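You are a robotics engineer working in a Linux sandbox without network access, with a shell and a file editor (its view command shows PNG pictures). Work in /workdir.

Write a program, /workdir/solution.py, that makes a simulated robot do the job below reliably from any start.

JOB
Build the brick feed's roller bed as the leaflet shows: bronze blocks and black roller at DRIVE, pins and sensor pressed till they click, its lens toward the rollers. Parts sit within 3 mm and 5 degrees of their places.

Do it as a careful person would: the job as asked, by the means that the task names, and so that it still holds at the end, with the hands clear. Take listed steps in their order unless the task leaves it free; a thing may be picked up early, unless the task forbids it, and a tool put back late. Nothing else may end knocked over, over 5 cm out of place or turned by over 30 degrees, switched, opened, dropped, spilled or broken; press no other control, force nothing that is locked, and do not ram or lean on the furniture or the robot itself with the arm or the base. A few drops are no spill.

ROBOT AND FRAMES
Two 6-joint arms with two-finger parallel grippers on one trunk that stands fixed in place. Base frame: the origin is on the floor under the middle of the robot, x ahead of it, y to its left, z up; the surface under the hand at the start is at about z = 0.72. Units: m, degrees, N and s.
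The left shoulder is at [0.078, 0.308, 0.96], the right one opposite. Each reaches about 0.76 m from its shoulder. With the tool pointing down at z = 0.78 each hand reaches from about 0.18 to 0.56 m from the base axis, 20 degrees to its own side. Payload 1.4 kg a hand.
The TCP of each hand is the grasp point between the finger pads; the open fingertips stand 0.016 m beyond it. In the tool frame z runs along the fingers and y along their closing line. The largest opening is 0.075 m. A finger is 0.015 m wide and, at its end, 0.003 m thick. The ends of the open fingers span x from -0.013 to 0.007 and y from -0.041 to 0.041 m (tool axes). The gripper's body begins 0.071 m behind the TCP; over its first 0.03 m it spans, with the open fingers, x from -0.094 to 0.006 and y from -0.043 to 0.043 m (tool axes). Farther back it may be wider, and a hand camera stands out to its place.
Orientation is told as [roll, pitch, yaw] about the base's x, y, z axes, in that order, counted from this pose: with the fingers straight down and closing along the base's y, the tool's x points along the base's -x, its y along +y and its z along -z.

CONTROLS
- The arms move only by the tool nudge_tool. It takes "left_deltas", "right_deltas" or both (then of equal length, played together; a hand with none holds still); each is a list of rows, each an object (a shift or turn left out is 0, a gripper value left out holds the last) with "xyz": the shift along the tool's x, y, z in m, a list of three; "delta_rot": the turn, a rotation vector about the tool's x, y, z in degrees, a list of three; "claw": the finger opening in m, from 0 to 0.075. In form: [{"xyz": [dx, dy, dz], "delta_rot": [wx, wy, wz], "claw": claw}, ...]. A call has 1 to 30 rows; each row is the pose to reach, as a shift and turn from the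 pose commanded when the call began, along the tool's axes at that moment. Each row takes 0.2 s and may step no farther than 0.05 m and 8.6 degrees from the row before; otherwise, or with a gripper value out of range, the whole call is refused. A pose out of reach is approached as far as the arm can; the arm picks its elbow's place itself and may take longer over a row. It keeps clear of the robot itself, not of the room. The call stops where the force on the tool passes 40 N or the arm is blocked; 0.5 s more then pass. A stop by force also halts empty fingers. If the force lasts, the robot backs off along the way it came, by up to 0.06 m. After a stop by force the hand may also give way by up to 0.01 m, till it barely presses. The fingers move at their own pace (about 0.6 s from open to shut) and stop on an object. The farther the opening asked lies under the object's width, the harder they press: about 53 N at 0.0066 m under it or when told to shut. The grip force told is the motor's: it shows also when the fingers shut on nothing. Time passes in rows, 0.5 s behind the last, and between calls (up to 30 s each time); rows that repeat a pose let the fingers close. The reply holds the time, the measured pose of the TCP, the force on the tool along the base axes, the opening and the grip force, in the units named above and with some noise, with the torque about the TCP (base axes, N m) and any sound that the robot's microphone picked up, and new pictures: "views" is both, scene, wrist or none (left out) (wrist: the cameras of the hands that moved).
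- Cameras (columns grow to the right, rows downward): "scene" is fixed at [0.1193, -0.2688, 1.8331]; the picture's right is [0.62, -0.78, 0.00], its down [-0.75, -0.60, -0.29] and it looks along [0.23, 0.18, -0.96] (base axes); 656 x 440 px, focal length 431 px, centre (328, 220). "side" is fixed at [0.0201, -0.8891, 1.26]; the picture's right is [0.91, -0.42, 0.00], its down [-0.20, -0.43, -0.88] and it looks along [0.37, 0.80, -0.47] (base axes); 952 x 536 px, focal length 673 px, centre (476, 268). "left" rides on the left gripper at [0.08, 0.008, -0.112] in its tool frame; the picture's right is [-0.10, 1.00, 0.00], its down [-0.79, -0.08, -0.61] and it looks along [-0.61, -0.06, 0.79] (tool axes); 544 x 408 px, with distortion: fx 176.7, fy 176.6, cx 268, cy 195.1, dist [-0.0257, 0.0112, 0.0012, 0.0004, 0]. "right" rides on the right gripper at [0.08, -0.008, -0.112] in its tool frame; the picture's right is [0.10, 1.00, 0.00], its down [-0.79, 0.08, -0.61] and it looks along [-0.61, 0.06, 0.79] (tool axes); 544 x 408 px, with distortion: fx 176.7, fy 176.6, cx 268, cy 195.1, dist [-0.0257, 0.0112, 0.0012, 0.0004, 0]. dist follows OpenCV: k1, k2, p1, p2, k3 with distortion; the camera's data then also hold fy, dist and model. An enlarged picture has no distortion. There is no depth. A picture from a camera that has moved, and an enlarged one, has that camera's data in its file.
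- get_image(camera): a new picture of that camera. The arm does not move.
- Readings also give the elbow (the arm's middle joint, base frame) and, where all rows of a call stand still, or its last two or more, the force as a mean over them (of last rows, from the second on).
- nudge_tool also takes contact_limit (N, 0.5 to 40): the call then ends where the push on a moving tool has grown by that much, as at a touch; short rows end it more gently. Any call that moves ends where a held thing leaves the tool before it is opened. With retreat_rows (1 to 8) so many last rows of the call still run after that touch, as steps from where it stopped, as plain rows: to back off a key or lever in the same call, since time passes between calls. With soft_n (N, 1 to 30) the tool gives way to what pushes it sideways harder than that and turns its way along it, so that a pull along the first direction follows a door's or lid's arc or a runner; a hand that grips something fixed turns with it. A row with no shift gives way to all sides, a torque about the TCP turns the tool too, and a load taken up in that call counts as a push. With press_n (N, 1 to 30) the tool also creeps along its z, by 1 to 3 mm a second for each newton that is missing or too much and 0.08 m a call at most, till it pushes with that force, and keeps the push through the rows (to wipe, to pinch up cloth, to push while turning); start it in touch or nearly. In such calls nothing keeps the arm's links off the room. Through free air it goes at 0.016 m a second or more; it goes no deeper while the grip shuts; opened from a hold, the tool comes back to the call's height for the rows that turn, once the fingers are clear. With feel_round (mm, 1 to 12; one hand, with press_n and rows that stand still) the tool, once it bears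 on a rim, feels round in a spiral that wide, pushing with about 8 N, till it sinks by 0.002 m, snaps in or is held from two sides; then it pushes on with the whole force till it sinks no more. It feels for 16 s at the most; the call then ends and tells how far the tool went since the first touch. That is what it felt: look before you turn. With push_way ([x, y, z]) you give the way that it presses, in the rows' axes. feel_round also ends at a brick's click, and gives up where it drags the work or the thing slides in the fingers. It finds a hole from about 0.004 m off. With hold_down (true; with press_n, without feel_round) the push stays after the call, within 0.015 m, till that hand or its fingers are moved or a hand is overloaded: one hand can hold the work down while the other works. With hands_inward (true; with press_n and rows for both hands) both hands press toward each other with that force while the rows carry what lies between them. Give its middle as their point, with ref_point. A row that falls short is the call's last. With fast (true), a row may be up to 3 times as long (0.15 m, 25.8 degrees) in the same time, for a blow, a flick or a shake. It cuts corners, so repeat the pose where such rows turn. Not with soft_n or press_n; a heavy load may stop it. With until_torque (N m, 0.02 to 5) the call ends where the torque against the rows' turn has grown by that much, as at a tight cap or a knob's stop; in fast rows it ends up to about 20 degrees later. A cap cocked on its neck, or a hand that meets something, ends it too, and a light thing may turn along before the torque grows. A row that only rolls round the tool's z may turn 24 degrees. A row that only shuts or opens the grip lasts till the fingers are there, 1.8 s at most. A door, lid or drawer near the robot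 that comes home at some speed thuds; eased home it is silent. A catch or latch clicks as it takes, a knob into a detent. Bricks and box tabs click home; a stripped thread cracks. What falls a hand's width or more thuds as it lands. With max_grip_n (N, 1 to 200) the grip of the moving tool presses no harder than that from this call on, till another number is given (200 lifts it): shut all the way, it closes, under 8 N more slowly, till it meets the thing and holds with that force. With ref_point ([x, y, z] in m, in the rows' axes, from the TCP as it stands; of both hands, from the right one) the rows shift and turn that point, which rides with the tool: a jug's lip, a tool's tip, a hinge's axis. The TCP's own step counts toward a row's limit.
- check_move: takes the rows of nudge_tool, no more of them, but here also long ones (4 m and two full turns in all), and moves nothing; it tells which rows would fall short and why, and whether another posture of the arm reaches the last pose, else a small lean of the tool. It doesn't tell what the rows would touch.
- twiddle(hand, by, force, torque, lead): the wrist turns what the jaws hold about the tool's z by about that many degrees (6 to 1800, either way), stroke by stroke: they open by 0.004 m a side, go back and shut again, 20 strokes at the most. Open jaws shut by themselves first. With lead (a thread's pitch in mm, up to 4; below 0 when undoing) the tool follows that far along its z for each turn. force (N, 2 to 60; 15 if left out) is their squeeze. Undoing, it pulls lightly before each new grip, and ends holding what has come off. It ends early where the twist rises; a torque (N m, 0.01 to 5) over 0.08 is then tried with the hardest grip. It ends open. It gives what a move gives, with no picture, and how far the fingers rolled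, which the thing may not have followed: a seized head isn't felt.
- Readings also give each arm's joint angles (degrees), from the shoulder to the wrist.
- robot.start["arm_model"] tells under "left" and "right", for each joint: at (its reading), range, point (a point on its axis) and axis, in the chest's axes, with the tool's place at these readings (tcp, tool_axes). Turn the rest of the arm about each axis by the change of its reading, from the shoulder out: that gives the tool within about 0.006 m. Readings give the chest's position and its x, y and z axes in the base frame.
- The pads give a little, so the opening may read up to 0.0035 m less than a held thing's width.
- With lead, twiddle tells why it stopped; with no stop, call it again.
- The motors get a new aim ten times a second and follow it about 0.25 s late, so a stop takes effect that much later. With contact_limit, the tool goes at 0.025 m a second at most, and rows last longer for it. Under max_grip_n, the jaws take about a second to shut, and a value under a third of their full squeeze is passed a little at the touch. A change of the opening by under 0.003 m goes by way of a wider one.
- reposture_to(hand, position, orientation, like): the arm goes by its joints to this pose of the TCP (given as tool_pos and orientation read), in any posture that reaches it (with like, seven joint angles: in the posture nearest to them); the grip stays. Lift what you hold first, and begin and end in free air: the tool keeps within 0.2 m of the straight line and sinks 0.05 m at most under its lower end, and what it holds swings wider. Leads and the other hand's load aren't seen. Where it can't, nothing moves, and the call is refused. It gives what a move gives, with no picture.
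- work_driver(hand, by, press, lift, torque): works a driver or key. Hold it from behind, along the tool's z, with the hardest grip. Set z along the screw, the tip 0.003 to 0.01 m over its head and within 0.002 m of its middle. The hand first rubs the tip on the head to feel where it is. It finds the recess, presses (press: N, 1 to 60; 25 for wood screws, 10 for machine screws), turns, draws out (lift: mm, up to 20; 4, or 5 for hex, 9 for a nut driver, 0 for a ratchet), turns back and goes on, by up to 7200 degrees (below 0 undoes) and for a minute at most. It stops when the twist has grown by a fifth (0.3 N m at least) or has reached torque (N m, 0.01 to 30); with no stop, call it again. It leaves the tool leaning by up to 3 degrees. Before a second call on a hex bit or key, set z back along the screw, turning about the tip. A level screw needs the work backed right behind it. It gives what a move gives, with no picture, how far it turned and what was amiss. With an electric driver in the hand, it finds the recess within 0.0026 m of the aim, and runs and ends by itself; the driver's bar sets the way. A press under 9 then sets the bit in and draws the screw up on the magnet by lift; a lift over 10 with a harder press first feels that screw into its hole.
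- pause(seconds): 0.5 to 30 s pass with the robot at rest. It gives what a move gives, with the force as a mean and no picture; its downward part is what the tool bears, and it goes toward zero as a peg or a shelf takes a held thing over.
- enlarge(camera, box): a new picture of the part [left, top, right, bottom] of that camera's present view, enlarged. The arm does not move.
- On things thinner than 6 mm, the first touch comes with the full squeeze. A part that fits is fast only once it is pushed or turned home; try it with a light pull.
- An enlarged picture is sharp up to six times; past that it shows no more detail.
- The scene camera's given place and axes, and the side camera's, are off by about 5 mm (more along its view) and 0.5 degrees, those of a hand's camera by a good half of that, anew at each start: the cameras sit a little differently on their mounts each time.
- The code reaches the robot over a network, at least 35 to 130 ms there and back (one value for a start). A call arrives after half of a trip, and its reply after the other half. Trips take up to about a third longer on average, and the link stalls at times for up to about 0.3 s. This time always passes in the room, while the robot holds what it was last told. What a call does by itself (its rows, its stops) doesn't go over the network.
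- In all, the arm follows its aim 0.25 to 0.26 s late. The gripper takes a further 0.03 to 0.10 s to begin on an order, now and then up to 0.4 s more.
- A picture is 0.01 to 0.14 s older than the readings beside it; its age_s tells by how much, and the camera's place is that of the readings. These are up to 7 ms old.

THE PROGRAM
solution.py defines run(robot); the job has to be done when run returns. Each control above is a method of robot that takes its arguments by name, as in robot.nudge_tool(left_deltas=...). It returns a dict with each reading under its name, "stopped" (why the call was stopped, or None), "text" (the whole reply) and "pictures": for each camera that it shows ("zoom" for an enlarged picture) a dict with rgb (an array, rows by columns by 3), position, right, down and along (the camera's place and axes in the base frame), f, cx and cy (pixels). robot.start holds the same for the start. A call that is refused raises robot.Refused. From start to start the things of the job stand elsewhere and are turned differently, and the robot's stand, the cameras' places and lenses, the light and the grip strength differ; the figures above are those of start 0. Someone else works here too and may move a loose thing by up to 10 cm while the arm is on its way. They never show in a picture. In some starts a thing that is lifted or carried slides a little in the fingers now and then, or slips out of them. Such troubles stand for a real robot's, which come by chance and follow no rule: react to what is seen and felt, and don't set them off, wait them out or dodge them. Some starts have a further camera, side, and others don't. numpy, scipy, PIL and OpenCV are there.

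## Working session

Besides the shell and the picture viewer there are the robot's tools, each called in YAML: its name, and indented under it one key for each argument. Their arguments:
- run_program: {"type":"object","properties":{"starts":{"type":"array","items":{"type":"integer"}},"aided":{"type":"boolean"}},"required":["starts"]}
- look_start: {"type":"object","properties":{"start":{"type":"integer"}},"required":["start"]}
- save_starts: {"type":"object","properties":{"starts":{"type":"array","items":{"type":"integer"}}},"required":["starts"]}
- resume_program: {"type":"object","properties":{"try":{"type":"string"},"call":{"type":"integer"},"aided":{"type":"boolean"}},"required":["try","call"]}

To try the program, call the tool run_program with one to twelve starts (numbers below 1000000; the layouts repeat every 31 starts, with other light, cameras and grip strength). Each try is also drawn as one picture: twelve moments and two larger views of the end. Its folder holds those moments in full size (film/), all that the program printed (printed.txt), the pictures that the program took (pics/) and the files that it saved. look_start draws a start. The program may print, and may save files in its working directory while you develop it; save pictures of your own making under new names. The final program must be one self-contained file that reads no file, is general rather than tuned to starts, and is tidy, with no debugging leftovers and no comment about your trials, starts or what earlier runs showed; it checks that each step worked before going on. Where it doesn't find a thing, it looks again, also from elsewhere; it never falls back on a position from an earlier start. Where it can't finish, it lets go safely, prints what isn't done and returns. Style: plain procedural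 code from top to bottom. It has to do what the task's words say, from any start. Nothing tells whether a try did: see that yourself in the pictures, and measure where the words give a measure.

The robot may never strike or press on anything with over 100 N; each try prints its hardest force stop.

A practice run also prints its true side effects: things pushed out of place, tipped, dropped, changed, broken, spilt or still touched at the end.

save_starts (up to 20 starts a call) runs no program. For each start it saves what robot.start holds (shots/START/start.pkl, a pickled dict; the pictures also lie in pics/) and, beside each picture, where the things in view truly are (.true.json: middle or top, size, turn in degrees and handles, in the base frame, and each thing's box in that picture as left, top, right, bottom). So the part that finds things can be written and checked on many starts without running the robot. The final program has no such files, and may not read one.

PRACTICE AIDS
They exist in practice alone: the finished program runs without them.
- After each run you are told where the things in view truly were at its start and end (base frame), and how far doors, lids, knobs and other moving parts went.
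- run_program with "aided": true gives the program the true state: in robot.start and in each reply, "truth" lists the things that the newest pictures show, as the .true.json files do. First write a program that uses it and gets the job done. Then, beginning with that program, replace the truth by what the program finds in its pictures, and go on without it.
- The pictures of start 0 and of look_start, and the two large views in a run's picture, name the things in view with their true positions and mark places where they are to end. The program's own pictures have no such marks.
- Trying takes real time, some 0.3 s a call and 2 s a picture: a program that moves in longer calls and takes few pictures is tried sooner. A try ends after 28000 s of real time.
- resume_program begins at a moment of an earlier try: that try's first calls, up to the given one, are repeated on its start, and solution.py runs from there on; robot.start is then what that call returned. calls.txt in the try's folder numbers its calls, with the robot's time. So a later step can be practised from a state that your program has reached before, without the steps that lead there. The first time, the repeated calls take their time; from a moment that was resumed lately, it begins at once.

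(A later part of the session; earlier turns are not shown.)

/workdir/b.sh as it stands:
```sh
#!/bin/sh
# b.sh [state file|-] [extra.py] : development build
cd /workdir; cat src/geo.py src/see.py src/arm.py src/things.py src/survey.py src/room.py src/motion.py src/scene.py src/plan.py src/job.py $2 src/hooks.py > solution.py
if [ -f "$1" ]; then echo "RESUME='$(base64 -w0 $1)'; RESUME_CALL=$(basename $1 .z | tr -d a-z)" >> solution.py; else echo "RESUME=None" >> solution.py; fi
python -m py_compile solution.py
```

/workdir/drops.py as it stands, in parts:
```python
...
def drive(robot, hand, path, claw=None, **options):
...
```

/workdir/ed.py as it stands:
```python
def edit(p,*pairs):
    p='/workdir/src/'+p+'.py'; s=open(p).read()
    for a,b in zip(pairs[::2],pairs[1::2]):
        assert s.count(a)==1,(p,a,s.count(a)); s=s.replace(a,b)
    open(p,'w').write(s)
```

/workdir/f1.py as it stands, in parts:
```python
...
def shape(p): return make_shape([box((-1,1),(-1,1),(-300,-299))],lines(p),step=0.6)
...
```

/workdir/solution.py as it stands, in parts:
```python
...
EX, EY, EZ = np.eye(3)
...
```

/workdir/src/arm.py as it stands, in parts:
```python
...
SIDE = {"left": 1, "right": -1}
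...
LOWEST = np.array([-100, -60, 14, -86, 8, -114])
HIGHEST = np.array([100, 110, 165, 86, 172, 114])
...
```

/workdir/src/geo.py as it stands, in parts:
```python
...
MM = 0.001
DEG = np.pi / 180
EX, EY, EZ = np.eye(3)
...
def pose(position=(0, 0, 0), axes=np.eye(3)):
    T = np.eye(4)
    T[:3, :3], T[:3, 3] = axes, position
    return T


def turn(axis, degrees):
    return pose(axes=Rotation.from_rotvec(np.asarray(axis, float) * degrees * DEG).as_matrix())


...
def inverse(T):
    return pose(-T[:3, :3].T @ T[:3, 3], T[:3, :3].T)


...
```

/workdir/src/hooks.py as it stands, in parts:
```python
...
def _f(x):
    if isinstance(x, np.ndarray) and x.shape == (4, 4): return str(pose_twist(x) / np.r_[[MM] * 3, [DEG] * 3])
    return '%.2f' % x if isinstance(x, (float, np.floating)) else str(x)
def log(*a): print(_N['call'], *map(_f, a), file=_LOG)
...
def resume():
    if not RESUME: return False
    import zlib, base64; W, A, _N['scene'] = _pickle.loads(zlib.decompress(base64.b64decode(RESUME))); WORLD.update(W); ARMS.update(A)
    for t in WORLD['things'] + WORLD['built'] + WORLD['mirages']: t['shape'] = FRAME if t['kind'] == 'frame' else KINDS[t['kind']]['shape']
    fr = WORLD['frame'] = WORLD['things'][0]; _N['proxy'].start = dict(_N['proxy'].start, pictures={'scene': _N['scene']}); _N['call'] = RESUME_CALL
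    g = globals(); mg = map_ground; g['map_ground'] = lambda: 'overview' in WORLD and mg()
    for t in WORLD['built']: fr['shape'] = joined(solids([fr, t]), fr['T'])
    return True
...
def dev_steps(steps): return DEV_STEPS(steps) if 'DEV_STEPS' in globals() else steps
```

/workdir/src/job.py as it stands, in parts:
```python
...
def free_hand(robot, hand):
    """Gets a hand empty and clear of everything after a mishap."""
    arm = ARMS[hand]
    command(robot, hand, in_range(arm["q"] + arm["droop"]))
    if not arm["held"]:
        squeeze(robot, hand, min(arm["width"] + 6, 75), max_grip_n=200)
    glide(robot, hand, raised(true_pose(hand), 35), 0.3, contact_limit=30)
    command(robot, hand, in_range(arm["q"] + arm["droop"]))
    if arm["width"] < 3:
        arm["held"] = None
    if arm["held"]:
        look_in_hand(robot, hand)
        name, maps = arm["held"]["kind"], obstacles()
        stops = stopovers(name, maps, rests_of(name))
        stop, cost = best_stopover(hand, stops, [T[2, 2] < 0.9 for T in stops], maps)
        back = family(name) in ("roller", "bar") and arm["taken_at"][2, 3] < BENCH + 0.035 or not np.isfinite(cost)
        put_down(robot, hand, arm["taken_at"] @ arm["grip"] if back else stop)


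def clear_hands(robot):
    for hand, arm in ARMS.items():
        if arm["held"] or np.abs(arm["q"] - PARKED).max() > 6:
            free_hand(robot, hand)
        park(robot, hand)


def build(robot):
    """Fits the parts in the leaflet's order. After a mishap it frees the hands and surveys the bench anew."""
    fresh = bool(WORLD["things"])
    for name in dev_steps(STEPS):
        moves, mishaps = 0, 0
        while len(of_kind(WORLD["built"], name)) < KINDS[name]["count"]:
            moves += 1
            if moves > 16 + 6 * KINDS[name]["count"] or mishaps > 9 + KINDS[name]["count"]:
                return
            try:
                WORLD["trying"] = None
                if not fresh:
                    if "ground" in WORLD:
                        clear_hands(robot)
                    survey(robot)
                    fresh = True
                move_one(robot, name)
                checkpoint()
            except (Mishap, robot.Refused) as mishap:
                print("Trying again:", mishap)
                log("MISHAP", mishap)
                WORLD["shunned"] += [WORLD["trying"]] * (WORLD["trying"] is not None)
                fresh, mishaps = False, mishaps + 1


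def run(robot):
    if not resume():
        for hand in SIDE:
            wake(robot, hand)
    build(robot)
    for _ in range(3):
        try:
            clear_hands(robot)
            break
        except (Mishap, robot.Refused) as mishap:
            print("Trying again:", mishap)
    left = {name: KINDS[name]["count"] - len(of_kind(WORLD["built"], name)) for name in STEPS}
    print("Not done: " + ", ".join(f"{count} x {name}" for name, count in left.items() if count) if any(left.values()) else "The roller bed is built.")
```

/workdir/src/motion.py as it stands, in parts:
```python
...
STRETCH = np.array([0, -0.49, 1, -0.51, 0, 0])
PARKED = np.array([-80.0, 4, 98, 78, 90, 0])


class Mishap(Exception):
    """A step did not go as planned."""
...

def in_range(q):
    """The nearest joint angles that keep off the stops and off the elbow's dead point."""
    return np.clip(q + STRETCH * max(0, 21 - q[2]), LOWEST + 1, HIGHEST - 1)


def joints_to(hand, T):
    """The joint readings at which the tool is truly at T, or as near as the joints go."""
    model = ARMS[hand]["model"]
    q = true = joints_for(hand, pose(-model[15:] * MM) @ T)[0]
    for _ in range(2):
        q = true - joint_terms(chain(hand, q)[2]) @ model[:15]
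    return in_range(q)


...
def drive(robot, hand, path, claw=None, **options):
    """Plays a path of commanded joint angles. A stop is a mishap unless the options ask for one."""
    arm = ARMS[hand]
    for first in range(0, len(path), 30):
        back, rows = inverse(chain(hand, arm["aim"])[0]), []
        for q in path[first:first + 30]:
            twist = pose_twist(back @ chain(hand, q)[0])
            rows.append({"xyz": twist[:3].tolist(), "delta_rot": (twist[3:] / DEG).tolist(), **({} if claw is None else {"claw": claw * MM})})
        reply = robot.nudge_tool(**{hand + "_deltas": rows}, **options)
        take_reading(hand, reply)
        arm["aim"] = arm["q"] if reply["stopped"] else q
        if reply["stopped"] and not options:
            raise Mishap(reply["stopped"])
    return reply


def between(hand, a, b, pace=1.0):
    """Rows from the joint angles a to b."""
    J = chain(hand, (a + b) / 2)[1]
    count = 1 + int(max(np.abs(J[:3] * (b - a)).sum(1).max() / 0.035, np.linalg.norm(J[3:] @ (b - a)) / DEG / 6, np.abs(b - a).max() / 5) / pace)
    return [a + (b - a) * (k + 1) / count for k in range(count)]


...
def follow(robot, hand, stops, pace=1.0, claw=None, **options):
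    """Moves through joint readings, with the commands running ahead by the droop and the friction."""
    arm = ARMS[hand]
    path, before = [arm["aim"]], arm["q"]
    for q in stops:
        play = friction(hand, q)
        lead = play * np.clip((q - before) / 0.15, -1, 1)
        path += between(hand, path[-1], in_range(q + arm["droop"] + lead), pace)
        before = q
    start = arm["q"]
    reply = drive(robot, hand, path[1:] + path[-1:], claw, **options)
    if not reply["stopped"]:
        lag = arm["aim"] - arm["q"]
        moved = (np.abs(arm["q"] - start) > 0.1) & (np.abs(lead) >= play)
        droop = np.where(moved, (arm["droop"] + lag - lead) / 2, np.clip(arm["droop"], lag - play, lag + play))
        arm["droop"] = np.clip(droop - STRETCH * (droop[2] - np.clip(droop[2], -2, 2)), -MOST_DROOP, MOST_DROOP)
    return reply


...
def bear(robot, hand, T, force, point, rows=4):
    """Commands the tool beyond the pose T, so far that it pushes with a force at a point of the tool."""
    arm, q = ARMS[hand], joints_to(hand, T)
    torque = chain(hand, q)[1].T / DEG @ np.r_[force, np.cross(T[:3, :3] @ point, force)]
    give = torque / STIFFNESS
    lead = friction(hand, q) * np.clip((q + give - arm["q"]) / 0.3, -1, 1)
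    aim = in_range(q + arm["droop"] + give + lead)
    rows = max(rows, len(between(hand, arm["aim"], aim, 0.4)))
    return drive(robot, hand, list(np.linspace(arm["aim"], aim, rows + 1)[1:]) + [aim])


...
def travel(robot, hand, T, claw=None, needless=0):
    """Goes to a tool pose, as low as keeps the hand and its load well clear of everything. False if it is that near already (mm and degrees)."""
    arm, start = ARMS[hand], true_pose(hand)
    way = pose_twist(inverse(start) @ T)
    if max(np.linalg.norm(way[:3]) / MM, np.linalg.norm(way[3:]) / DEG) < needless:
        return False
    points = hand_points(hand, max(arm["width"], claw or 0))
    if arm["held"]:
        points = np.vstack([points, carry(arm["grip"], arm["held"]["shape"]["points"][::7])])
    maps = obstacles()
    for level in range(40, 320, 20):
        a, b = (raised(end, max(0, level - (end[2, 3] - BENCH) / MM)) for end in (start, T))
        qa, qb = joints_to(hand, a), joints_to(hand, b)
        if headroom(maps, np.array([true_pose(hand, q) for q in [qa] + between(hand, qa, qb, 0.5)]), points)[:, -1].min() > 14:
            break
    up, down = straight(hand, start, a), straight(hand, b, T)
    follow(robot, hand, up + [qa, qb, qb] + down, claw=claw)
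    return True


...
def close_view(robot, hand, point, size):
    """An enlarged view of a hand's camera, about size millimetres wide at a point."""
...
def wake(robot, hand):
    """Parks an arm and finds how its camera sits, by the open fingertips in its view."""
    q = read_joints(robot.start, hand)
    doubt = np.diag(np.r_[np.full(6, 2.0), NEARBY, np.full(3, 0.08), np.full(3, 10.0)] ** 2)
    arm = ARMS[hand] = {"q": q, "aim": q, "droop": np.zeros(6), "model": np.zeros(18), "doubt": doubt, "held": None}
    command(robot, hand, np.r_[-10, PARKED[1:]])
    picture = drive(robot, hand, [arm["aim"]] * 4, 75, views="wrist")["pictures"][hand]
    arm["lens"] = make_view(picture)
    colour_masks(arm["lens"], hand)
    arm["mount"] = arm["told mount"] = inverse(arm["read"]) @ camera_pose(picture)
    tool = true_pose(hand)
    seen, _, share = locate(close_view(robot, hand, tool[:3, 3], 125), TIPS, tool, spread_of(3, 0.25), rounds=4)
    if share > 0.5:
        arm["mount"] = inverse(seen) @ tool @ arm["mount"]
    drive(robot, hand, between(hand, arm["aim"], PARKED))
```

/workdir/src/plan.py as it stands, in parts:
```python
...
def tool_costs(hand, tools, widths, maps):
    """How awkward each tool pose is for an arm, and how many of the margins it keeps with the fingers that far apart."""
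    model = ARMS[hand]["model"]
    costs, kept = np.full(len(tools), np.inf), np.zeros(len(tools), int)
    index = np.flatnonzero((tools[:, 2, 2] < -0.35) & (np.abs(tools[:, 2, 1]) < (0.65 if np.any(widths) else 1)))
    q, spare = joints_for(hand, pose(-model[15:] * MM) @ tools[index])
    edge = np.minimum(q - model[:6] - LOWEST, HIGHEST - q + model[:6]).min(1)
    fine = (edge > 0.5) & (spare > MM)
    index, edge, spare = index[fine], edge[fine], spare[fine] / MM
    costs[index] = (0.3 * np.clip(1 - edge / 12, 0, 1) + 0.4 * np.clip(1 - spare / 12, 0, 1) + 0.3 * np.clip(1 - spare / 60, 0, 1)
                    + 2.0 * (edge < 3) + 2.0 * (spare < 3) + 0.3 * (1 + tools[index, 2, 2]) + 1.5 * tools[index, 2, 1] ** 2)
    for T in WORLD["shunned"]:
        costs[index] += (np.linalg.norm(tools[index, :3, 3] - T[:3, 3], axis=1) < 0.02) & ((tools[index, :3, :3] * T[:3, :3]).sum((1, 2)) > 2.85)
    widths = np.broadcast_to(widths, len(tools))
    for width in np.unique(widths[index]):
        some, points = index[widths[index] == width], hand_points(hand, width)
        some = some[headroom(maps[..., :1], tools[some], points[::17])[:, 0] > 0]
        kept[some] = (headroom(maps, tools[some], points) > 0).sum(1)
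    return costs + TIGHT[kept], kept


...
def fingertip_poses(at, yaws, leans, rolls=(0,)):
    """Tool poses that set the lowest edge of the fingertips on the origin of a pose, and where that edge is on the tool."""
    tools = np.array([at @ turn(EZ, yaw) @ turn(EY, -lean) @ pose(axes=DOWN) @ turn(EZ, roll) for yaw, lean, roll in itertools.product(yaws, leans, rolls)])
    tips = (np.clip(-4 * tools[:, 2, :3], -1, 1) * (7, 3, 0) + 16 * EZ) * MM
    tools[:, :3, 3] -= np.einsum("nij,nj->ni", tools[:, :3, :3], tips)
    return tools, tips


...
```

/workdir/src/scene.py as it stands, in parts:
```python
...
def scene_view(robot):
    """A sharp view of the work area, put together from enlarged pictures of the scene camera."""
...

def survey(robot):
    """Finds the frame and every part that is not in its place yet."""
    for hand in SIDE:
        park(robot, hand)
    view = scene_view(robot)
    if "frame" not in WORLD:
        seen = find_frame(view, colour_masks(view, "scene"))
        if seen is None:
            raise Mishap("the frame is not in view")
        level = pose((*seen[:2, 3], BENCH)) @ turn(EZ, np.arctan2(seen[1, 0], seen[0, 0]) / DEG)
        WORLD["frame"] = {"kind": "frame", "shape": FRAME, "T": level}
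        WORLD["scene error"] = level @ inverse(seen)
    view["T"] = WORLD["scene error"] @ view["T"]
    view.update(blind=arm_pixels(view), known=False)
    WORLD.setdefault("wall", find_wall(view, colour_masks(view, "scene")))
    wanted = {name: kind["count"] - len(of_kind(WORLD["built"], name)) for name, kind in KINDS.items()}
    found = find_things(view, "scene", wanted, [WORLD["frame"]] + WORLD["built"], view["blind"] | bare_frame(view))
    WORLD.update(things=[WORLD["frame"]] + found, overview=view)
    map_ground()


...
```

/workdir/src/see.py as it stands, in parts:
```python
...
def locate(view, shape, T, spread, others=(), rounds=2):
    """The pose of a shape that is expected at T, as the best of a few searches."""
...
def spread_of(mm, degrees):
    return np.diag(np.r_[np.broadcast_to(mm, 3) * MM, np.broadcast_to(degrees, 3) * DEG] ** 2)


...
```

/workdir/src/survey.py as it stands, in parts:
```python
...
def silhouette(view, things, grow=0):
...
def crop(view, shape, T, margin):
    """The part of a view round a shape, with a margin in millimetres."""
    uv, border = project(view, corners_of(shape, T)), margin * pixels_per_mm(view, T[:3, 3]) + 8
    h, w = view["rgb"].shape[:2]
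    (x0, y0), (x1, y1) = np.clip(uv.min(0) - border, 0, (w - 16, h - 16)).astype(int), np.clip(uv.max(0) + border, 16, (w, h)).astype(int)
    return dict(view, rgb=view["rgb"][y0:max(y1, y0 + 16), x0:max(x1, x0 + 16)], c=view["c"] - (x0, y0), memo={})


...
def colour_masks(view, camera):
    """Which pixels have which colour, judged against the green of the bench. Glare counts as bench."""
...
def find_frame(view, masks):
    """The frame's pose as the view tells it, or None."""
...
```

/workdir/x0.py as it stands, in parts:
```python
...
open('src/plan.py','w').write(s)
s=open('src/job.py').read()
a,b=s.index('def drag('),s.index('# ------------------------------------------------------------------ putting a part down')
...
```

run_program:
  starts: [41]

```text
start 41: the program ran to its end; ended at 50 s after 31 calls; force stops 1, the hardest at 40 N; side effects: none; picture: runs/026_start41/film.png
truly, at the start (base frame, m): bronze bearing block middle [0.233, 0.185, 0.733], turned -33.0 degrees; bronze bearing block middle [0.224, 0.016, 0.733], turned -116.0 degrees; nylon bearing block middle [0.366, 0.229, 0.733], turned -124.0 degrees; nylon bearing block middle [0.462, 0.224, 0.733], turned 36.0 degrees; nylon bearing block middle [0.544, 0.272, 0.733], turned -105.0 degrees; nylon bearing block middle [0.528, 0.208, 0.733], turned -100.0 degrees; nylon bearing block middle [0.643, 0.26, 0.733], turned -115.0 degrees; nylon bearing block middle [0.574, 0.226, 0.733], turned 22.0 degrees; drive roller middle [0.41, -0.331, 0.74], turned 180.0 degrees; steel roller middle [0.477, -0.325, 0.74], turned 180.0 degrees; steel roller middle [0.543, -0.325, 0.74], turned 180.0 degrees; steel roller middle [0.61, -0.325, 0.74], turned 180.0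 degrees; keeper bar middle [0.507, 0.157, 0.733], turned 0.0 degrees; keeper bar middle [0.496, 0.101, 0.733], turned -1.0 degrees; lock pin middle [0.339, 0.169, 0.728], turned 156.0 degrees; lock pin middle [0.332, -0.001, 0.728], turned -153.0 degrees
truly, at the end (base frame, m): bronze bearing block middle [0.233, 0.185, 0.733], turned -33.0 degrees; bronze bearing block middle [0.224, 0.016, 0.733], turned -116.0 degrees; nylon bearing block middle [0.366, 0.229, 0.733], turned -124.0 degrees; nylon bearing block middle [0.462, 0.224, 0.733], turned 36.0 degrees; nylon bearing block middle [0.544, 0.272, 0.733], turned -105.0 degrees; nylon bearing block middle [0.528, 0.208, 0.733], turned -100.0 degrees; nylon bearing block middle [0.643, 0.26, 0.733], turned -115.0 degrees; nylon bearing block middle [0.574, 0.226, 0.733], turned 22.0 degrees; drive roller middle [0.41, -0.331, 0.74], turned 180.0 degrees; steel roller middle [0.477, -0.325, 0.74], turned 180.0 degrees; steel roller middle [0.543, -0.325, 0.74], turned 180.0 degrees; steel roller middle [0.61, -0.325, 0.74], turned 180.0 degrees; keeper bar middle [0.507, 0.157, 0.733], turned 0.0 degrees; keeper bar middle [0.496, 0.101, 0.733], turned -1.0 degrees; lock pin middle [0.339, 0.169, 0.728], turned 156.0 degrees; lock pin middle [0.332, -0.001, 0.728], turned -153.0 degrees
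 0.1]  []
22 30 q [25.  66.3 33.9 30.1 90.2  0. ] lag [ -0.    1.3 -11.9  -0.1  -0.2  -0. ] F [4.2 2.  1. ] [-0.1  0.5  0. ] stopped in row 2 (right hand): the force on the tool passed  []
left {'at': [18.61, 16.69, 0.0, 89.56, 74.32, 90.3, 18.35], 'range': [[-148.0, 173.0], [-88.0, 118.0], [0.0, 0.0], [2.0, 175.0], [-88.0, 88.0], [2.0, 178.0], [-118.0, 118.0]], 'point': [[0.06, 0.3, -0.0409], [0.0789, 0.2936, 0.0], [0.0789, 0.2936, 0.0], [0.1508, 0.2694, 0.2529], [0.3897, 0.189, 0.2419], [0.4264, 0.1766, 0.1675], [0.3887, 0.1895, 0.1326]], 'axis': [[0.0, 0.0, -1.0], [0.3191, 0.9477, 0.0], [0.0, 0.0, 0.0], [0.3191, 0.9477, 0.0], [0.3191, 0.9477, 0.0], [0.9477, -0.3191, -0.01], [0.0078, -0.0082, 0.9999]], 'slides': [False, False, False, False, False, False, False], 'tcp': [0.3437, 0.1908, 0.002], 'tool_axes': [[-1.0, 0.0044, 0.0078], [0.0045, 1.0, 0.0082], [-0.0078, 0.0082, -0.9999]]}
40 65 q [24.8 58.6 40.7 65.2 89.9  0.1] lag [ 0.2  0.9 -0.7 -0.2  0.1 -0.1] F [0.1 0.2 0.1] [0.3 0.  0.4]  []
35 65 q [24.9 61.6 34.6 65.5 90.   0.1] lag [ 0.1  0.2  0.4 -0.5  0.  -0.1] F [ 0.  -0.7 -0.4] [0.1 0.1 0.1]  []
31 65 q [24.8 63.  31.8 64.6 89.9  0. ] lag [ 0.2  0.6 -0.8  0.4  0.1 -0. ] F [ 2.1 -0.4  0.4] [0.1 0.  0. ]  []
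28 65 q [24.9 65.6 25.9 66.2 89.9 -0. ] lag [ 0.1 -0.7  2.1 -1.2  0.1  0. ] F [ 2.7 -0.8  0.2] [0.1 0.1 0.4]  []
25 65 q [24.9 67.  23.8 66.  89.9  0. ] lag [ 0.1 -0.8  1.2 -1.   0.1 -0. ] F [ 3.5 -0.7 -0.6] [ 0.3  0.4 -0.1]  []
22 65 q [24.9 67.7 23.2 64.4 89.9 -0. ] lag [ 0.1 -0.1 -1.2  0.6  0.1  0. ] F [-0.8  0.7 -0.2] [0.1 0.1 0.1]  []
19 65 q [25.  68.8 17.2 65.2 89.9 -0. ] lag [ 0.   0.2  1.8 -0.2  0.1  0. ] F [-1.6  0.4  0. ] [ 0.1 -0.2 -0.2]  []
40 30 q [25.  58.3 40.8 29.6 90.   0.2] lag [ 0.   1.2 -0.8  0.4 -0.  -0.2] F [0.  0.6 0.3] [ 0.1  0.2 -0.1]  []
35 30 q [25.  61.5 34.3 31.2 90.1  0.2] lag [ 0.   0.2  0.7 -1.2 -0.1 -0.2] F [-2.1  1.  -0.9] [-0.2  0.4 -0.1]  []
31 30 q [24.9 63.8 30.2 30.5 90.   0.1] lag [ 0.1 -0.2  0.8 -0.5  0.  -0.1] F [-0.8 -0.4  0.3] [-0.2 -0.1 -0.2]  []
28 30 q [25.  65.  28.3 29.6 90.1  0.1] lag [ 0.  -0.1 -0.3  0.4 -0.1 -0.1] F [ 2.7 -1.4  0.2] [-0.5  0.4  0. ]  []
25 30 q [25.  65.6 25.7 29.5 90.   0.1] lag [ 0.   0.7 -0.7  0.5 -0.  -0.1] F [-0.2  0.9  0.3] [ 0.   0.  -0.2]  []
22 30 q [24.9 69.  17.6 32.2 90.   0.2] lag [ 0.1 -1.4  4.4 -2.2  0.  -0.2] F [-0.9  0.4 -0.6] [ 0.  -0.1 -0.3]  []
19 30 q [25.  71.5 14.8 32.9 90.1  0.1] lag [ 0.  -2.5  4.2 -2.9 -0.1 -0.1] F [ 1.1 -0.4 -0.8] [ 0.1  0.6 -0.2]  []
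```

```bash
cd /workdir; head -17 runs/026_start41/printed.txt | cut -c1-900
```

```text
right {'at': [33.91, 20.51, 0.0, 84.14, 74.72, 90.38, 33.83], 'range': [[-148.0, 173.0], [-88.0, 118.0], [0.0, 0.0], [2.0, 175.0], [-88.0, 88.0], [2.0, 178.0], [-118.0, 118.0]], 'point': [[0.06, -0.3, -0.0409], [0.0766, -0.2888, 0.0], [0.0766, -0.2888, 0.0], [0.1534, -0.2372, 0.2473], [0.3627, -0.0965, 0.2433], [0.3961, -0.074, 0.1698], [0.3638, -0.0961, 0.134]], 'axis': [[0.0, 0.0, 1.0], [-0.5579, 0.8299, 0.0], [0.0, 0.0, 0.0], [-0.5579, 0.8299, 0.0], [-0.5579, 0.8299, 0.0], [-0.8299, -0.5579, -0.011], [0.0128, 0.0006, -0.9999]], 'slides': [False, False, False, False, False, False, False], 'tcp': [0.3215, -0.096, 0.0025], 'tool_axes': [[-0.9999, -0.0013, -0.0128], [-0.0013, 1.0, 0.0006], [0.0128, 0.0006, -0.9999]]}
40 65 q [25.1 58.7 40.9 64.7 90.2  0.2] lag [-0.1  0.8 -0.9  0.3 -0.2 -0.2] F [-3.4 -1.9 -1.3] [-0.3  0.   0. ]  []
35 65 q [25.1 60.7 36.1 64.2 90.2  0.2] lag [-0.1  1.  -1.1  0.8 -0.2 -0.2] F [-2.6 -1.3 -0.6] [ 0.1 -0.1  0. ]  []
31 65 q [25.1 62.4 32.4 64.3 90.2 -0. ] lag [-0.1  1.1 -1.4  0.7 -0.2  0. ] F [-2.6 -1.3  0. ] [ 0.  -0.2  0. ]  []
28 65 q [25.1 64.8 29.9 65.  90.1  0. ] lag [-0.1  0.1 -1.9  0.  -0.1 -0. ] F [-5.7 -2.3 -2.7] [0.1 0.2 0. ]  []
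25 65 q [25.1 67.6 33.7 67.3 90.   0. ] lag [-0.1 -1.3 -8.7 -2.3  0.  -0. ] F [0.2 0.1 0.5] [ 0.   0.2 -0.2] stopped in row 5 (right hand): the arm was blocked; the comm []
40 30 q [25.  58.8 39.6 29.6 90.3  0.1] lag [-0.   0.7  0.4  0.4 -0.3 -0.1] F [-3.3 -2.3  0.1] [ 0.4 -0.2 -0.1]  []
35 30 q [25.  60.7 36.3 29.  90.2  0. ] lag [-0.   1.1 -1.3  1.  -0.2 -0. ] F [-3.3 -2.1 -1. ] [ 0.3 -0.3  0.2]  []
31 30 q [25.1 63.1 30.7 30.3 90.2 -0. ] lag [-0.1  0.4  0.3 -0.3 -0.2  0. ] F [-4.3 -1.9 -1.5] [ 0.1 -0.3 -0.3]  []
28 30 q [25.1 65.9 29.  30.4 90.3 -0. ] lag [-0.1 -1.  -1.  -0.4 -0.3  0. ] F [ 1.8  1.  -0.5] [-0.2  0.2 -0.1]  []
25 30 q [25.  64.9 33.5 29.3 90.1 -0. ] lag [ 0.   1.4 -8.5  0.7 -0.1  0. ] F [-22.9 -10.3  -6.4] [ 0.  -0.3  0.1]  []
22 30 q [25.  66.3 33.9 30.1 90.2  0. ] lag [ -0.    1.3 -11.9  -0.1  -0.2  -0. ] F [4.2 2.  1. ] [-0.1  0.5  0. ] stopped in row 2 (right hand): the force on the tool passed  []
left {'at': [18.61, 16.69, 0.0, 89.56, 74.32, 90.3, 18.35], 'range': [[-148.0, 173.0], [-88.0, 118.0], [0.0, 0.0], [2.0, 175.0], [-88.0, 88.0], [2.0, 178.0], [-118.0, 118.0]], 'point': [[0.06, 0.3, -0.0409], [0.0789, 0.2936, 0.0], [0.0789, 0.2936, 0.0], [0.1508, 0.2694, 0.2529], [0.3897, 0.189, 0.2419], [0.4264, 0.1766, 0.1675], [0.3887, 0.1895, 0.1326]], 'axis': [[0.0, 0.0, -1.0], [0.3191, 0.9477, 0.0], [0.0, 0.0, 0.0], [0.3191, 0.9477, 0.0], [0.3191, 0.9477, 0.0], [0.9477, -0.3191, -0.01], [0.0078, -0.0082, 0.9999]], 'slides': [False, False, False, False, False, False, False], 'tcp': [0.3437, 0.1908, 0.002], 'tool_axes': [[-1.0, 0.0044, 0.0078], [0.0045, 1.0, 0.0082], [-0.0078, 0.0082, -0.9999]]}
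40 65 q [24.8 58.6 40.7 65.2 89.9  0.1] lag [ 0.2  0.9 -0.7 -0.2  0.1 -0.1] F [0.1 0.2 0.1] [0.3 0.  0.4]  []
35 65 q [24.9 61.6 34.6 65.5 90.   0.1] lag [ 0.1  0.2  0.4 -0.5  0.  -0.1] F [ 0.  -0.7 -0.4] [0.1 0.1 0.1]  []
31 65 q [24.8 63.  31.8 64.6 89.9  0. ] lag [ 0.2  0.6 -0.8  0.4  0.1 -0. ] F [ 2.1 -0.4  0.4] [0.1 0.  0. ]  []
28 65 q [24.9 65.6 25.9 66.2 89.9 -0. ] lag [ 0.1 -0.7  2.1 -1.2  0.1  0. ] F [ 2.7 -0.8  0.2] [0.1 0.1 0.4]  []
```

```bash
cd /workdir; cp -r src old/src26; grep -n "in_range" src/*.py | cut -c1-170; cat ed.py; python - <<'E'
from ed import edit
edit('motion','''def in_range(q):
    """The nearest joint angles that keep off the stops and off the elbow's dead point."""
    return np.clip(q + STRETCH * max(0, 21 - q[2]), LOWEST + 1, HIGHEST - 1)''','''def in_range(hand, q, reserve=0):
    """The nearest joint angles that keep off the stops, and so many millimetres (at least the arm's own reserve) short of full stretch."""
    elbow = 13.8 + 7.15 * np.sqrt(max(reserve, ARMS[hand]["reserve"]))
    return np.clip(q + STRETCH * max(0, elbow - q[2]), LOWEST + 1, HIGHEST - 1)''',
'    return in_range(q)\n','    return in_range(hand, q)\n',
'in_range(q + arm["droop"] + lead)','in_range(hand, q + arm["droop"] + lead)',
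'in_range(q + arm["droop"] + give + lead)','in_range(hand, q + arm["droop"] + give + lead)',
'follow(robot, hand, up + [qa, qb, qb] + down, claw=claw)','follow(robot, hand, [in_range(hand, q, SAFE_RESERVE) for q in up + [qa, qb, qb] + down], claw=claw)',
'PARKED = np.array([-80.0, 4, 98, 78, 90, 0])\n','SAFE_RESERVE = 7\nPARKED = np.array([-80.0, 4, 98, 78, 90, 0])\n',
'''    """Plays a path of commanded joint angles. A stop is a mishap unless the options ask for one."""''',
'''    """Plays a path of commanded joint angles. A stop is a mishap unless the options ask for one.

    An arm that is stopped near full stretch may have met its elbow's dead point, and keeps farther from it afterwards."""''',
'''        if reply["stopped"] and not options:
''','''        if reply["stopped"] and "left the tool" not in reply["stopped"] and min(q[2] for q in path) < 30:
            arm["reserve"] = SAFE_RESERVE
        if reply["stopped"] and not options:
''',
'"doubt": doubt, "held": None}','"doubt": doubt, "reserve": 1, "held": None}')
edit('plan','''    edge = np.minimum(q - model[:6] - LOWEST, HIGHEST - q + model[:6]).min(1)
    fine = (edge > 0.5) & (spare > MM)
    index, edge, spare = index[fine], edge[fine], spare[fine] / MM
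    costs[index] = (0.3 * np.clip(1 - edge / 12, 0, 1) + 0.4 * np.clip(1 - spare / 12, 0, 1) + 0.3 * np.clip(1 - spare / 60, 0, 1)
                    + 2.0 * (edge < 3) + 2.0 * (spare < 3) +''','''    edge, spare = np.minimum(q - model[:6] - LOWEST, HIGHEST - q + model[:6]).min(1), spare / MM - ARMS[hand]["reserve"]
    fine = (edge > 0.5) & (spare > 0)
    index, edge, spare = index[fine], edge[fine], spare[fine]
    costs[index] = (0.3 * np.clip(1 - edge / 12, 0, 1) + 0.4 * np.clip(1 - spare / 12, 0, 1) + 0.3 * np.clip(1 - spare / 60, 0, 1)
                    + 2.0 * (edge < 3) + 2.0 * (spare < 2) +''')
s=open('src/job.py').read().replace('in_range(arm["q"] + arm["droop"])','in_range(hand, arm["q"] + arm["droop"])'); open('src/job.py','w').write(s)
edit('scene','''def survey(robot):''','''def levelled(T):
    return pose((*T[:2, 3], BENCH)) @ turn(EZ, np.arctan2(T[1, 0], T[0, 0]) / DEG)


def spot_frame(robot, hand, view):
    """The frame's pose in the scene view, looked for where a hand's camera shows it; None if it isn't there."""
    drive(robot, hand, between(hand, ARMS[hand]["aim"], np.r_[25, PARKED[1:]]))
    near = close_view(robot, hand, AREA.mean(0), 900)
    guess = find_frame(near, colour_masks(near, hand))
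    drive(robot, hand, between(hand, ARMS[hand]["aim"], PARKED))
    if guess is None:
        return None
    seen, _, share = locate(crop(view, FRAME, guess, 120), FRAME, levelled(guess), spread_of((20, 20, 7), (0.5, 0.5, 4)), rounds=12)
    return seen if share > 0.5 else None


def survey(robot):''','''        if seen is None:
            raise Mishap("the frame is not in view")
        level = pose((*seen[:2, 3], BENCH)) @ turn(EZ, np.arctan2(seen[1, 0], seen[0, 0]) / DEG)
        WORLD["frame"] = {"kind": "frame", "shape": FRAME, "T": level}
        WORLD["scene error"] = level @ inverse(seen)
''','''        for hand in SIDE:
            seen = spot_frame(robot, hand, view) if seen is None else seen
        if seen is None:
            raise Mishap("the frame is not in view")
        WORLD["frame"] = {"kind": "frame", "shape": FRAME, "T": levelled(seen)}
        WORLD["scene error"] = levelled(seen) @ inverse(seen)
''')
E
grep -n "in_range" src/*.py | cut -c1-150; python -m pyflakes --version; python -m pycodestyle --version; python -m flake8 --version
```

```text
src/job.py:463:    command(robot, hand, in_range(arm["q"] + arm["droop"]))
src/job.py:467:    command(robot, hand, in_range(arm["q"] + arm["droop"]))
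src/motion.py:38:def in_range(q):
src/motion.py:49:    return in_range(q)
src/motion.py:109:        path += between(hand, path[-1], in_range(q + arm["droop"] + lead), pace)
src/motion.py:141:    aim = in_range(q + arm["droop"] + give + lead)
def edit(p,*pairs):
    p='/workdir/src/'+p+'.py'; s=open(p).read()
    for a,b in zip(pairs[::2],pairs[1::2]):
        assert s.count(a)==1,(p,a,s.count(a)); s=s.replace(a,b)
    open(p,'w').write(s)
src/job.py:463:    command(robot, hand, in_range(hand, arm["q"] + arm["droop"]))
src/job.py:467:    command(robot, hand, in_range(hand, arm["q"] + arm["droop"]))
src/motion.py:39:def in_range(hand, q, reserve=0):
src/motion.py:51:    return in_range(hand, q)
src/motion.py:115:        path += between(hand, path[-1], in_range(hand, q + arm["droop"] + lead), pace)
src/motion.py:147:    aim = in_range(hand, q + arm["droop"] + give + lead)
src/motion.py:178:    follow(robot, hand, [in_range(hand, q, SAFE_RESERVE) for q in up + [qa, qb, qb] + down], claw=claw)
python3.13: No module named pyflakes
python3.13: No module named pycodestyle
python3.13: No module named flake8
```

```bash
cd /workdir; python - <<'E'
from ed import edit
edit('job','''            except (Mishap, robot.Refused) as mishap:
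                print("Trying again:", mishap)
                log("MISHAP", mishap)
''','''            except (Mishap, robot.Refused, ValueError, cv2.error) as mishap:
                print("Trying again:", mishap)
                log("MISHAP", mishap, _tb.format_exc() * isinstance(mishap, (ValueError, cv2.error)))
''','''    """Fits the parts in the leaflet's order. After a mishap it frees the hands and surveys the bench anew."""''',
'''    """Fits the parts in the leaflet's order. After a mishap, or a view that makes no sense, it frees the hands and surveys the bench anew."""''',
'''    if not resume():
        for hand in SIDE:
            wake(robot, hand)
    build(robot)
    for _ in range(3):
        try:
            clear_hands(robot)
            break
        except (Mishap, robot.Refused) as mishap:
''','''    try:
        for hand in dev_hands(SIDE):
            wake(robot, hand)
    except (Mishap, robot.Refused) as mishap:
        print("Nothing is done, as an arm could not be parked:", mishap)
        return
    build(robot)
    for _ in range(3):
        try:
            clear_hands(robot)
            break
        except (Mishap, robot.Refused, ValueError, cv2.error) as mishap:
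''')
E
echo 'def dev_hands(hands): return [] if resume() else hands' >> src/hooks.py
cat > x5.py <<'E'

def build(robot):
    view = scene_view(robot)
    ref = find_frame(view, colour_masks(view, "scene"))
    for hand in SIDE:
        got = spot_frame(robot, hand, view)
        print(hand, None if got is None else _f(inverse(ref) @ got))
E
./b.sh - x5.py
```

```text
(no output)
```

run_program:
  starts: [33,38,46]

```text
start 33: the program ran to its end; ended at 45 s after 32 calls; force stops 0; side effects: none; picture: runs/027_start33/film.png
truly, at the start (base frame, m): bronze bearing block middle [0.369, 0.157, 0.733], turned 122.0 degrees; bronze bearing block middle [0.353, 0.209, 0.733], turned 8.0 degrees; nylon bearing block middle [0.53, 0.245, 0.733], turned 106.0 degrees; nylon bearing block middle [0.499, 0.196, 0.733], turned -131.0 degrees; nylon bearing block middle [0.606, 0.296, 0.733], turned 64.0 degrees; nylon bearing block middle [0.616, 0.22, 0.733], turned -118.0 degrees; nylon bearing block middle [0.667, 0.297, 0.733], turned 73.0 degrees; nylon bearing block middle [0.695, 0.212, 0.733], turned -74.0 degrees; drive roller middle [0.461, -0.331, 0.74], turned -180.0 degrees; steel roller middle [0.528, -0.325, 0.74], turned 180.0 degrees; steel roller middle [0.593, -0.325, 0.74], turned -180.0 degrees; steel roller middle [0.66, -0.325, 0.74], turned -180.0 degrees; keeper bar middle [0.555, 0.15, 0.733], turned 1.0 degrees; keeper bar middle [0.56, 0.109, 0.733], turned 0.0 degrees; lock pin middle [0.471, 0.068, 0.728], turned 177.0 degrees; lock pin middle [0.326, -0.01, 0.728], turned -112.0 degrees
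truly, at the end (base frame, m): bronze bearing block middle [0.369, 0.157, 0.733], turned 122.0 degrees; bronze bearing block middle [0.353, 0.209, 0.733], turned 8.0 degrees; nylon bearing block middle [0.53, 0.245, 0.733], turned 106.0 degrees; nylon bearing block middle [0.499, 0.196, 0.733], turned -131.0 degrees; nylon bearing block middle [0.606, 0.296, 0.733], turned 64.0 degrees; nylon bearing block middle [0.616, 0.22, 0.733], turned -118.0 degrees; nylon bearing block middle [0.667, 0.297, 0.733], turned 73.0 degrees; nylon bearing block middle [0.695, 0.212, 0.733], turned -74.0 degrees; drive roller middle [0.461, -0.331, 0.74], turned -180.0 degrees; steel roller middle [0.528, -0.325, 0.74], turned 180.0 degrees; steel roller middle [0.593, -0.325, 0.74], turned -180.0 degrees; steel roller middle [0.66, -0.325, 0.74], turned -180.0 degrees; keeper bar middle [0.555, 0.15, 0.733], turned 1.0 degrees; keeper bar middle [0.56, 0.109, 0.733], turned 0.0 degrees; lock pin middle [0.471, 0.068, 0.728], turned 177.0 degrees; lock pin middle [0.326, -0.01, 0.728], turned -112.0 degrees
left None
right [ 0.  0. -0.  0. -0.  0.]
Not done: 2 x bronze block, 6 x nylon block, 1 x drive roller, 3 x steel roller, 2 x bar, 4 x pin, 1 x sensor

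start 38: the program ran to its end; ended at 43 s after 30 calls; force stops 0; side effects: none; picture: runs/027_start38/film.png
truly, at the start (base frame, m): bronze bearing block middle [0.301, 0.058, 0.733], turned -106.0 degrees; bronze bearing block middle [0.245, 0.023, 0.733], turned 9.0 degrees; nylon bearing block middle [0.336, 0.007, 0.733], turned -71.0 degrees; nylon bearing block middle [0.353, 0.068, 0.733], turned -154.0 degrees; nylon bearing block middle [0.492, 0.125, 0.733], turned -83.0 degrees; nylon bearing block middle [0.427, 0.07, 0.733], turned 42.0 degrees; nylon bearing block middle [0.611, 0.159, 0.733], turned -173.0 degrees; nylon bearing block middle [0.599, 0.062, 0.733], turned 15.0 degrees; drive roller middle [0.41, -0.481, 0.74], turned 180.0 degrees; steel roller middle [0.477, -0.475, 0.74], turned 180.0 degrees; steel roller middle [0.543, -0.475, 0.74], turned 180.0 degrees; steel roller middle [0.61, -0.475, 0.74], turned 180.0 degrees; keeper bar middle [0.51, 0.005, 0.733], turned 0.0 degrees; keeper bar middle [0.51, -0.041, 0.733], turned 0.0 degrees; lock pin middle [0.32, -0.082, 0.728], turned 82.0 degrees; lock pin middle [0.238, -0.151, 0.728], turned 75.0 degrees
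truly, at the end (base frame, m): bronze bearing block middle [0.301, 0.058, 0.733], turned -106.0 degrees; bronze bearing block middle [0.245, 0.023, 0.733], turned 9.0 degrees; nylon bearing block middle [0.336, 0.007, 0.733], turned -71.0 degrees; nylon bearing block middle [0.353, 0.068, 0.733], turned -154.0 degrees; nylon bearing block middle [0.492, 0.125, 0.733], turned -83.0 degrees; nylon bearing block middle [0.427, 0.07, 0.733], turned 42.0 degrees; nylon bearing block middle [0.611, 0.159, 0.733], turned -173.0 degrees; nylon bearing block middle [0.599, 0.062, 0.733], turned 15.0 degrees; drive roller middle [0.41, -0.481, 0.74], turned 180.0 degrees; steel roller middle [0.477, -0.475, 0.74], turned 180.0 degrees; steel roller middle [0.543, -0.475, 0.74], turned 180.0 degrees; steel roller middle [0.61, -0.475, 0.74], turned 180.0 degrees; keeper bar middle [0.51, 0.005, 0.733], turned 0.0 degrees; keeper bar middle [0.51, -0.041, 0.733], turned 0.0 degrees; lock pin middle [0.32, -0.082, 0.728], turned 82.0 degrees; lock pin middle [0.238, -0.151, 0.728], turned 75.0 degrees
left None
right [-0. -0.  0.  0.  0. -0.]
Not done: 2 x bronze block, 6 x nylon block, 1 x drive roller, 3 x steel roller, 2 x bar, 4 x pin, 1 x sensor

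start 46: the program ran to its end; ended at 44 s after 34 calls; force stops 0; side effects: none; picture: runs/027_start46/film.png
truly, at the start (base frame, m): bronze bearing block middle [0.225, 0.147, 0.733], turned 141.0 degrees; bronze bearing block middle [0.354, 0.223, 0.733], turned 12.0 degrees; nylon bearing block middle [0.573, 0.214, 0.733], turned -103.0 degrees; nylon bearing block middle [0.44, 0.206, 0.733], turned -78.0 degrees; nylon bearing block middle [0.65, 0.33, 0.733], turned -94.0 degrees; nylon bearing block middle [0.529, 0.199, 0.733], turned -84.0 degrees; nylon bearing block middle [0.588, 0.271, 0.733], turned -94.0 degrees; nylon bearing block middle [0.654, 0.235, 0.733], turned -109.0 degrees; drive roller middle [0.411, -0.331, 0.74], turned -180.0 degrees; steel roller middle [0.478, -0.325, 0.74], turned 180.0 degrees; steel roller middle [0.543, -0.325, 0.74], turned -180.0 degrees; steel roller middle [0.61, -0.325, 0.74], turned -180.0 degrees; keeper bar middle [0.516, 0.154, 0.733], turned -2.0 degrees; keeper bar middle [0.51, 0.109, 0.733], turned 0.0 degrees; lock pin middle [0.233, -0.001, 0.728], turned 57.0 degrees; lock pin middle [0.428, 0.057, 0.728], turned -149.0 degrees
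truly, at the end (base frame, m): bronze bearing block middle [0.225, 0.147, 0.733], turned 141.0 degrees; bronze bearing block middle [0.354, 0.223, 0.733], turned 12.0 degrees; nylon bearing block middle [0.573, 0.214, 0.733], turned -103.0 degrees; nylon bearing block middle [0.44, 0.206, 0.733], turned -78.0 degrees; nylon bearing block middle [0.65, 0.33, 0.733], turned -94.0 degrees; nylon bearing block middle [0.529, 0.199, 0.733], turned -84.0 degrees; nylon bearing block middle [0.588, 0.271, 0.733], turned -94.0 degrees; nylon bearing block middle [0.654, 0.235, 0.733], turned -109.0 degrees; drive roller middle [0.411, -0.331, 0.74], turned -180.0 degrees; steel roller middle [0.478, -0.325, 0.74], turned 180.0 degrees; steel roller middle [0.543, -0.325, 0.74], turned -180.0 degrees; steel roller middle [0.61, -0.325, 0.74], turned -180.0 degrees; keeper bar middle [0.516, 0.154, 0.733], turned -2.0 degrees; keeper bar middle [0.51, 0.109, 0.733], turned 0.0 degrees; lock pin middle [0.233, -0.001, 0.728], turned 57.0 degrees; lock pin middle [0.428, 0.057, 0.728], turned -149.0 degrees
left None
right [ 0. -0. -0.  0. -0. -0.]
Not done: 2 x bronze block, 6 x nylon block, 1 x drive roller, 3 x steel roller, 2 x bar, 4 x pin, 1 x sensor
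```

```bash
cd /workdir; cat > src/head.py <<'E'
"""Builds the brick feed's roller bed.

The scene camera finds the frame and the parts by their colours and outlines. Each arm learns where it truly is by looking at the
frame with its own camera. Then, in the leaflet's order, every part is taken, looked at in the fingers, worked into its place and
looked at again. A part that is badly placed for this is first put down and taken anew, shoved or raked within reach. After a
mishap the hands are freed and the bench is surveyed again.

Poses are 4 x 4 matrices in metres. Bare lengths are in millimetres and angles in degrees.
"""
E
cat > final.py <<'E'
import re, ast, sys
s = ''.join(open('src/%s.py' % n).read() for n in 'head geo see arm things survey room motion scene plan job'.split())
s = re.sub(r'^ *(log|note|checkpoint)\(.*\)\n', '', s, flags=re.M).replace('dev_steps(STEPS)', 'STEPS').replace('dev_hands(SIDE)', 'SIDE')
open('solution.py', 'w').write(s.rstrip() + '\n')
tree = ast.parse(s)
loads = [n.id for n in ast.walk(tree) if isinstance(n, ast.Name) and isinstance(n.ctx, ast.Load)]
tops = set()
for n in tree.body:
    if isinstance(n, (ast.FunctionDef, ast.ClassDef)): tops.add(n.name)
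    elif isinstance(n, ast.Assign): tops |= {m.id for t in n.targets for m in ast.walk(t) if isinstance(m, ast.Name)}
    elif isinstance(n, (ast.Import, ast.ImportFrom)): tops |= {a.asname or a.name for a in n.names}
print('unused globals', sorted(tops - set(loads) - {'run'}))
import builtins
for f in ast.walk(tree):
    if isinstance(f, ast.FunctionDef) and f in tree.body:
        st = {n.id for n in ast.walk(f) if isinstance(n, ast.Name) and isinstance(n.ctx, ast.Store)} | {a.arg for n in ast.walk(f) if isinstance(n, ast.arguments) for a in n.args + n.kwonlyargs + [x for x in (n.vararg, n.kwarg) if x]}
        st |= {n.name for n in ast.walk(f) if isinstance(n, (ast.FunctionDef, ast.ExceptHandler)) and n is not f and n.name}
        ld = {n.id for n in ast.walk(f) if isinstance(n, ast.Name) and isinstance(n.ctx, ast.Load)}
        if st - ld - {'_'}: print('unused in', f.name, st - ld - {'_'})
        if ld - st - tops - set(dir(builtins)): print('UNDEFINED in', f.name, ld - st - tops - set(dir(builtins)))
        if st & tops: print('shadows in', f.name, st & tops)
L = s.split('\n'); print(len(L), 'lines; longer than 160:', [(i + 1, len(l)) for i, l in enumerate(L) if len(l) > 160])
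E
python final.py; grep -n -i -E "\blog\(|note\(|debug|trial|truth|open\(|start [0-9]|pickle" solution.py
```

```text
unused globals []
shadows in find_things {'on_frame'}
2082 lines; longer than 160: [(725, 197), (772, 170), (1579, 164), (1944, 168), (1953, 165)]
199:        view["memo"]["tones"] = 100 * np.log(cv2.GaussianBlur(view["rgb"].astype(np.float32), (0, 0), 0.7) + 60)
587:        u, light, v = (np.log(cv2.GaussianBlur(channel.astype(np.float32), (0, 0), 0.8) + 8) for channel in cv2.split(view["rgb"]))
1201:    red, blue = (np.log(cv2.GaussianBlur(view["rgb"][..., k].astype(np.float32), (0, 0), 1.5) + 8) for k in (0, 2))
```

```bash
cd /workdir; python - <<'E'
from ed import edit
edit('survey','''            fits.append((share + 0.5 * gained + usual - 0.12 * np.any(doubt), {"kind": name, "shape": shape, "T": T, "doubt": doubt, "sure": share + kind.get("faint", 0) + 0.5 * min(filled, 0.8)}))
''','''            sure = share + kind.get("faint", 0) + 0.5 * min(filled, 0.8)
            fits.append((share + 0.5 * gained + usual - 0.12 * np.any(doubt), {"kind": name, "shape": shape, "T": T, "doubt": doubt, "sure": sure}))
''','''    return silhouette(view, [({"pieces": [piece for piece, own in zip(thing["shape"]["pieces"], KINDS[thing["kind"]]["colours"]) if not like or own in like]}, thing["T"])
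                             for thing in things if thing["kind"] not in ("frame", "holder")], 2)
''','''    pieces = [({"pieces": [piece]}, thing["T"]) for thing in things if thing["kind"] not in ("frame", "holder")
              for piece, own in zip(thing["shape"]["pieces"], KINDS[thing["kind"]]["colours"]) if not like or own in like]
    return silhouette(view, pieces, 2)
''','on_frame = silhouette','framed = silhouette','~(on_frame &','~(framed &')
edit('plan','''    return tools[np.argmin(tool_costs(hand, tools, round(arm["width"]), maps)[0] + 5 * np.array(hiding) + 9 * cramped + np.abs(swings - 25 * np.sign(swings)) / 40)]''',
'''    costs = tool_costs(hand, tools, round(arm["width"]), maps)[0] + np.abs(swings - 25 * np.sign(swings)) / 40
    return tools[np.argmin(costs + 5 * np.array(hiding) + 9 * cramped)]''')
edit('job','''    ends = min(shape["radius"], 0.07) * np.array([EX, -EX] if kind in ("bar", "roller") else [EZ / 2, -EZ / 2] if kind == "pin" else [EX / 2, -EX / 2, EY / 2, -EY / 2])
''','''    arms = np.array([EX] if kind in ("bar", "roller") else [EZ / 2] if kind == "pin" else [EX / 2, EY / 2])
    ends = min(shape["radius"], 0.07) * np.vstack([arms, -arms])
''','''    tools, tips = fingertip_poses(pose(top, place[:3, :3] if kind == "block" else np.eye(3)), (90, 270) if kind == "block" else range(0, 360, 15), range(-20, 46, 5))
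''','''    axes, yaws = (place[:3, :3], (90, 270)) if kind == "block" else (np.eye(3), range(0, 360, 15))
    tools, tips = fingertip_poses(pose(top, axes), yaws, range(-20, 46, 5))
''')
E
python final.py; python -c "import solution"; cp -r src old/src28; cp solution.py old/final28.py
```

```text
unused globals []
2087 lines; longer than 160: []
```

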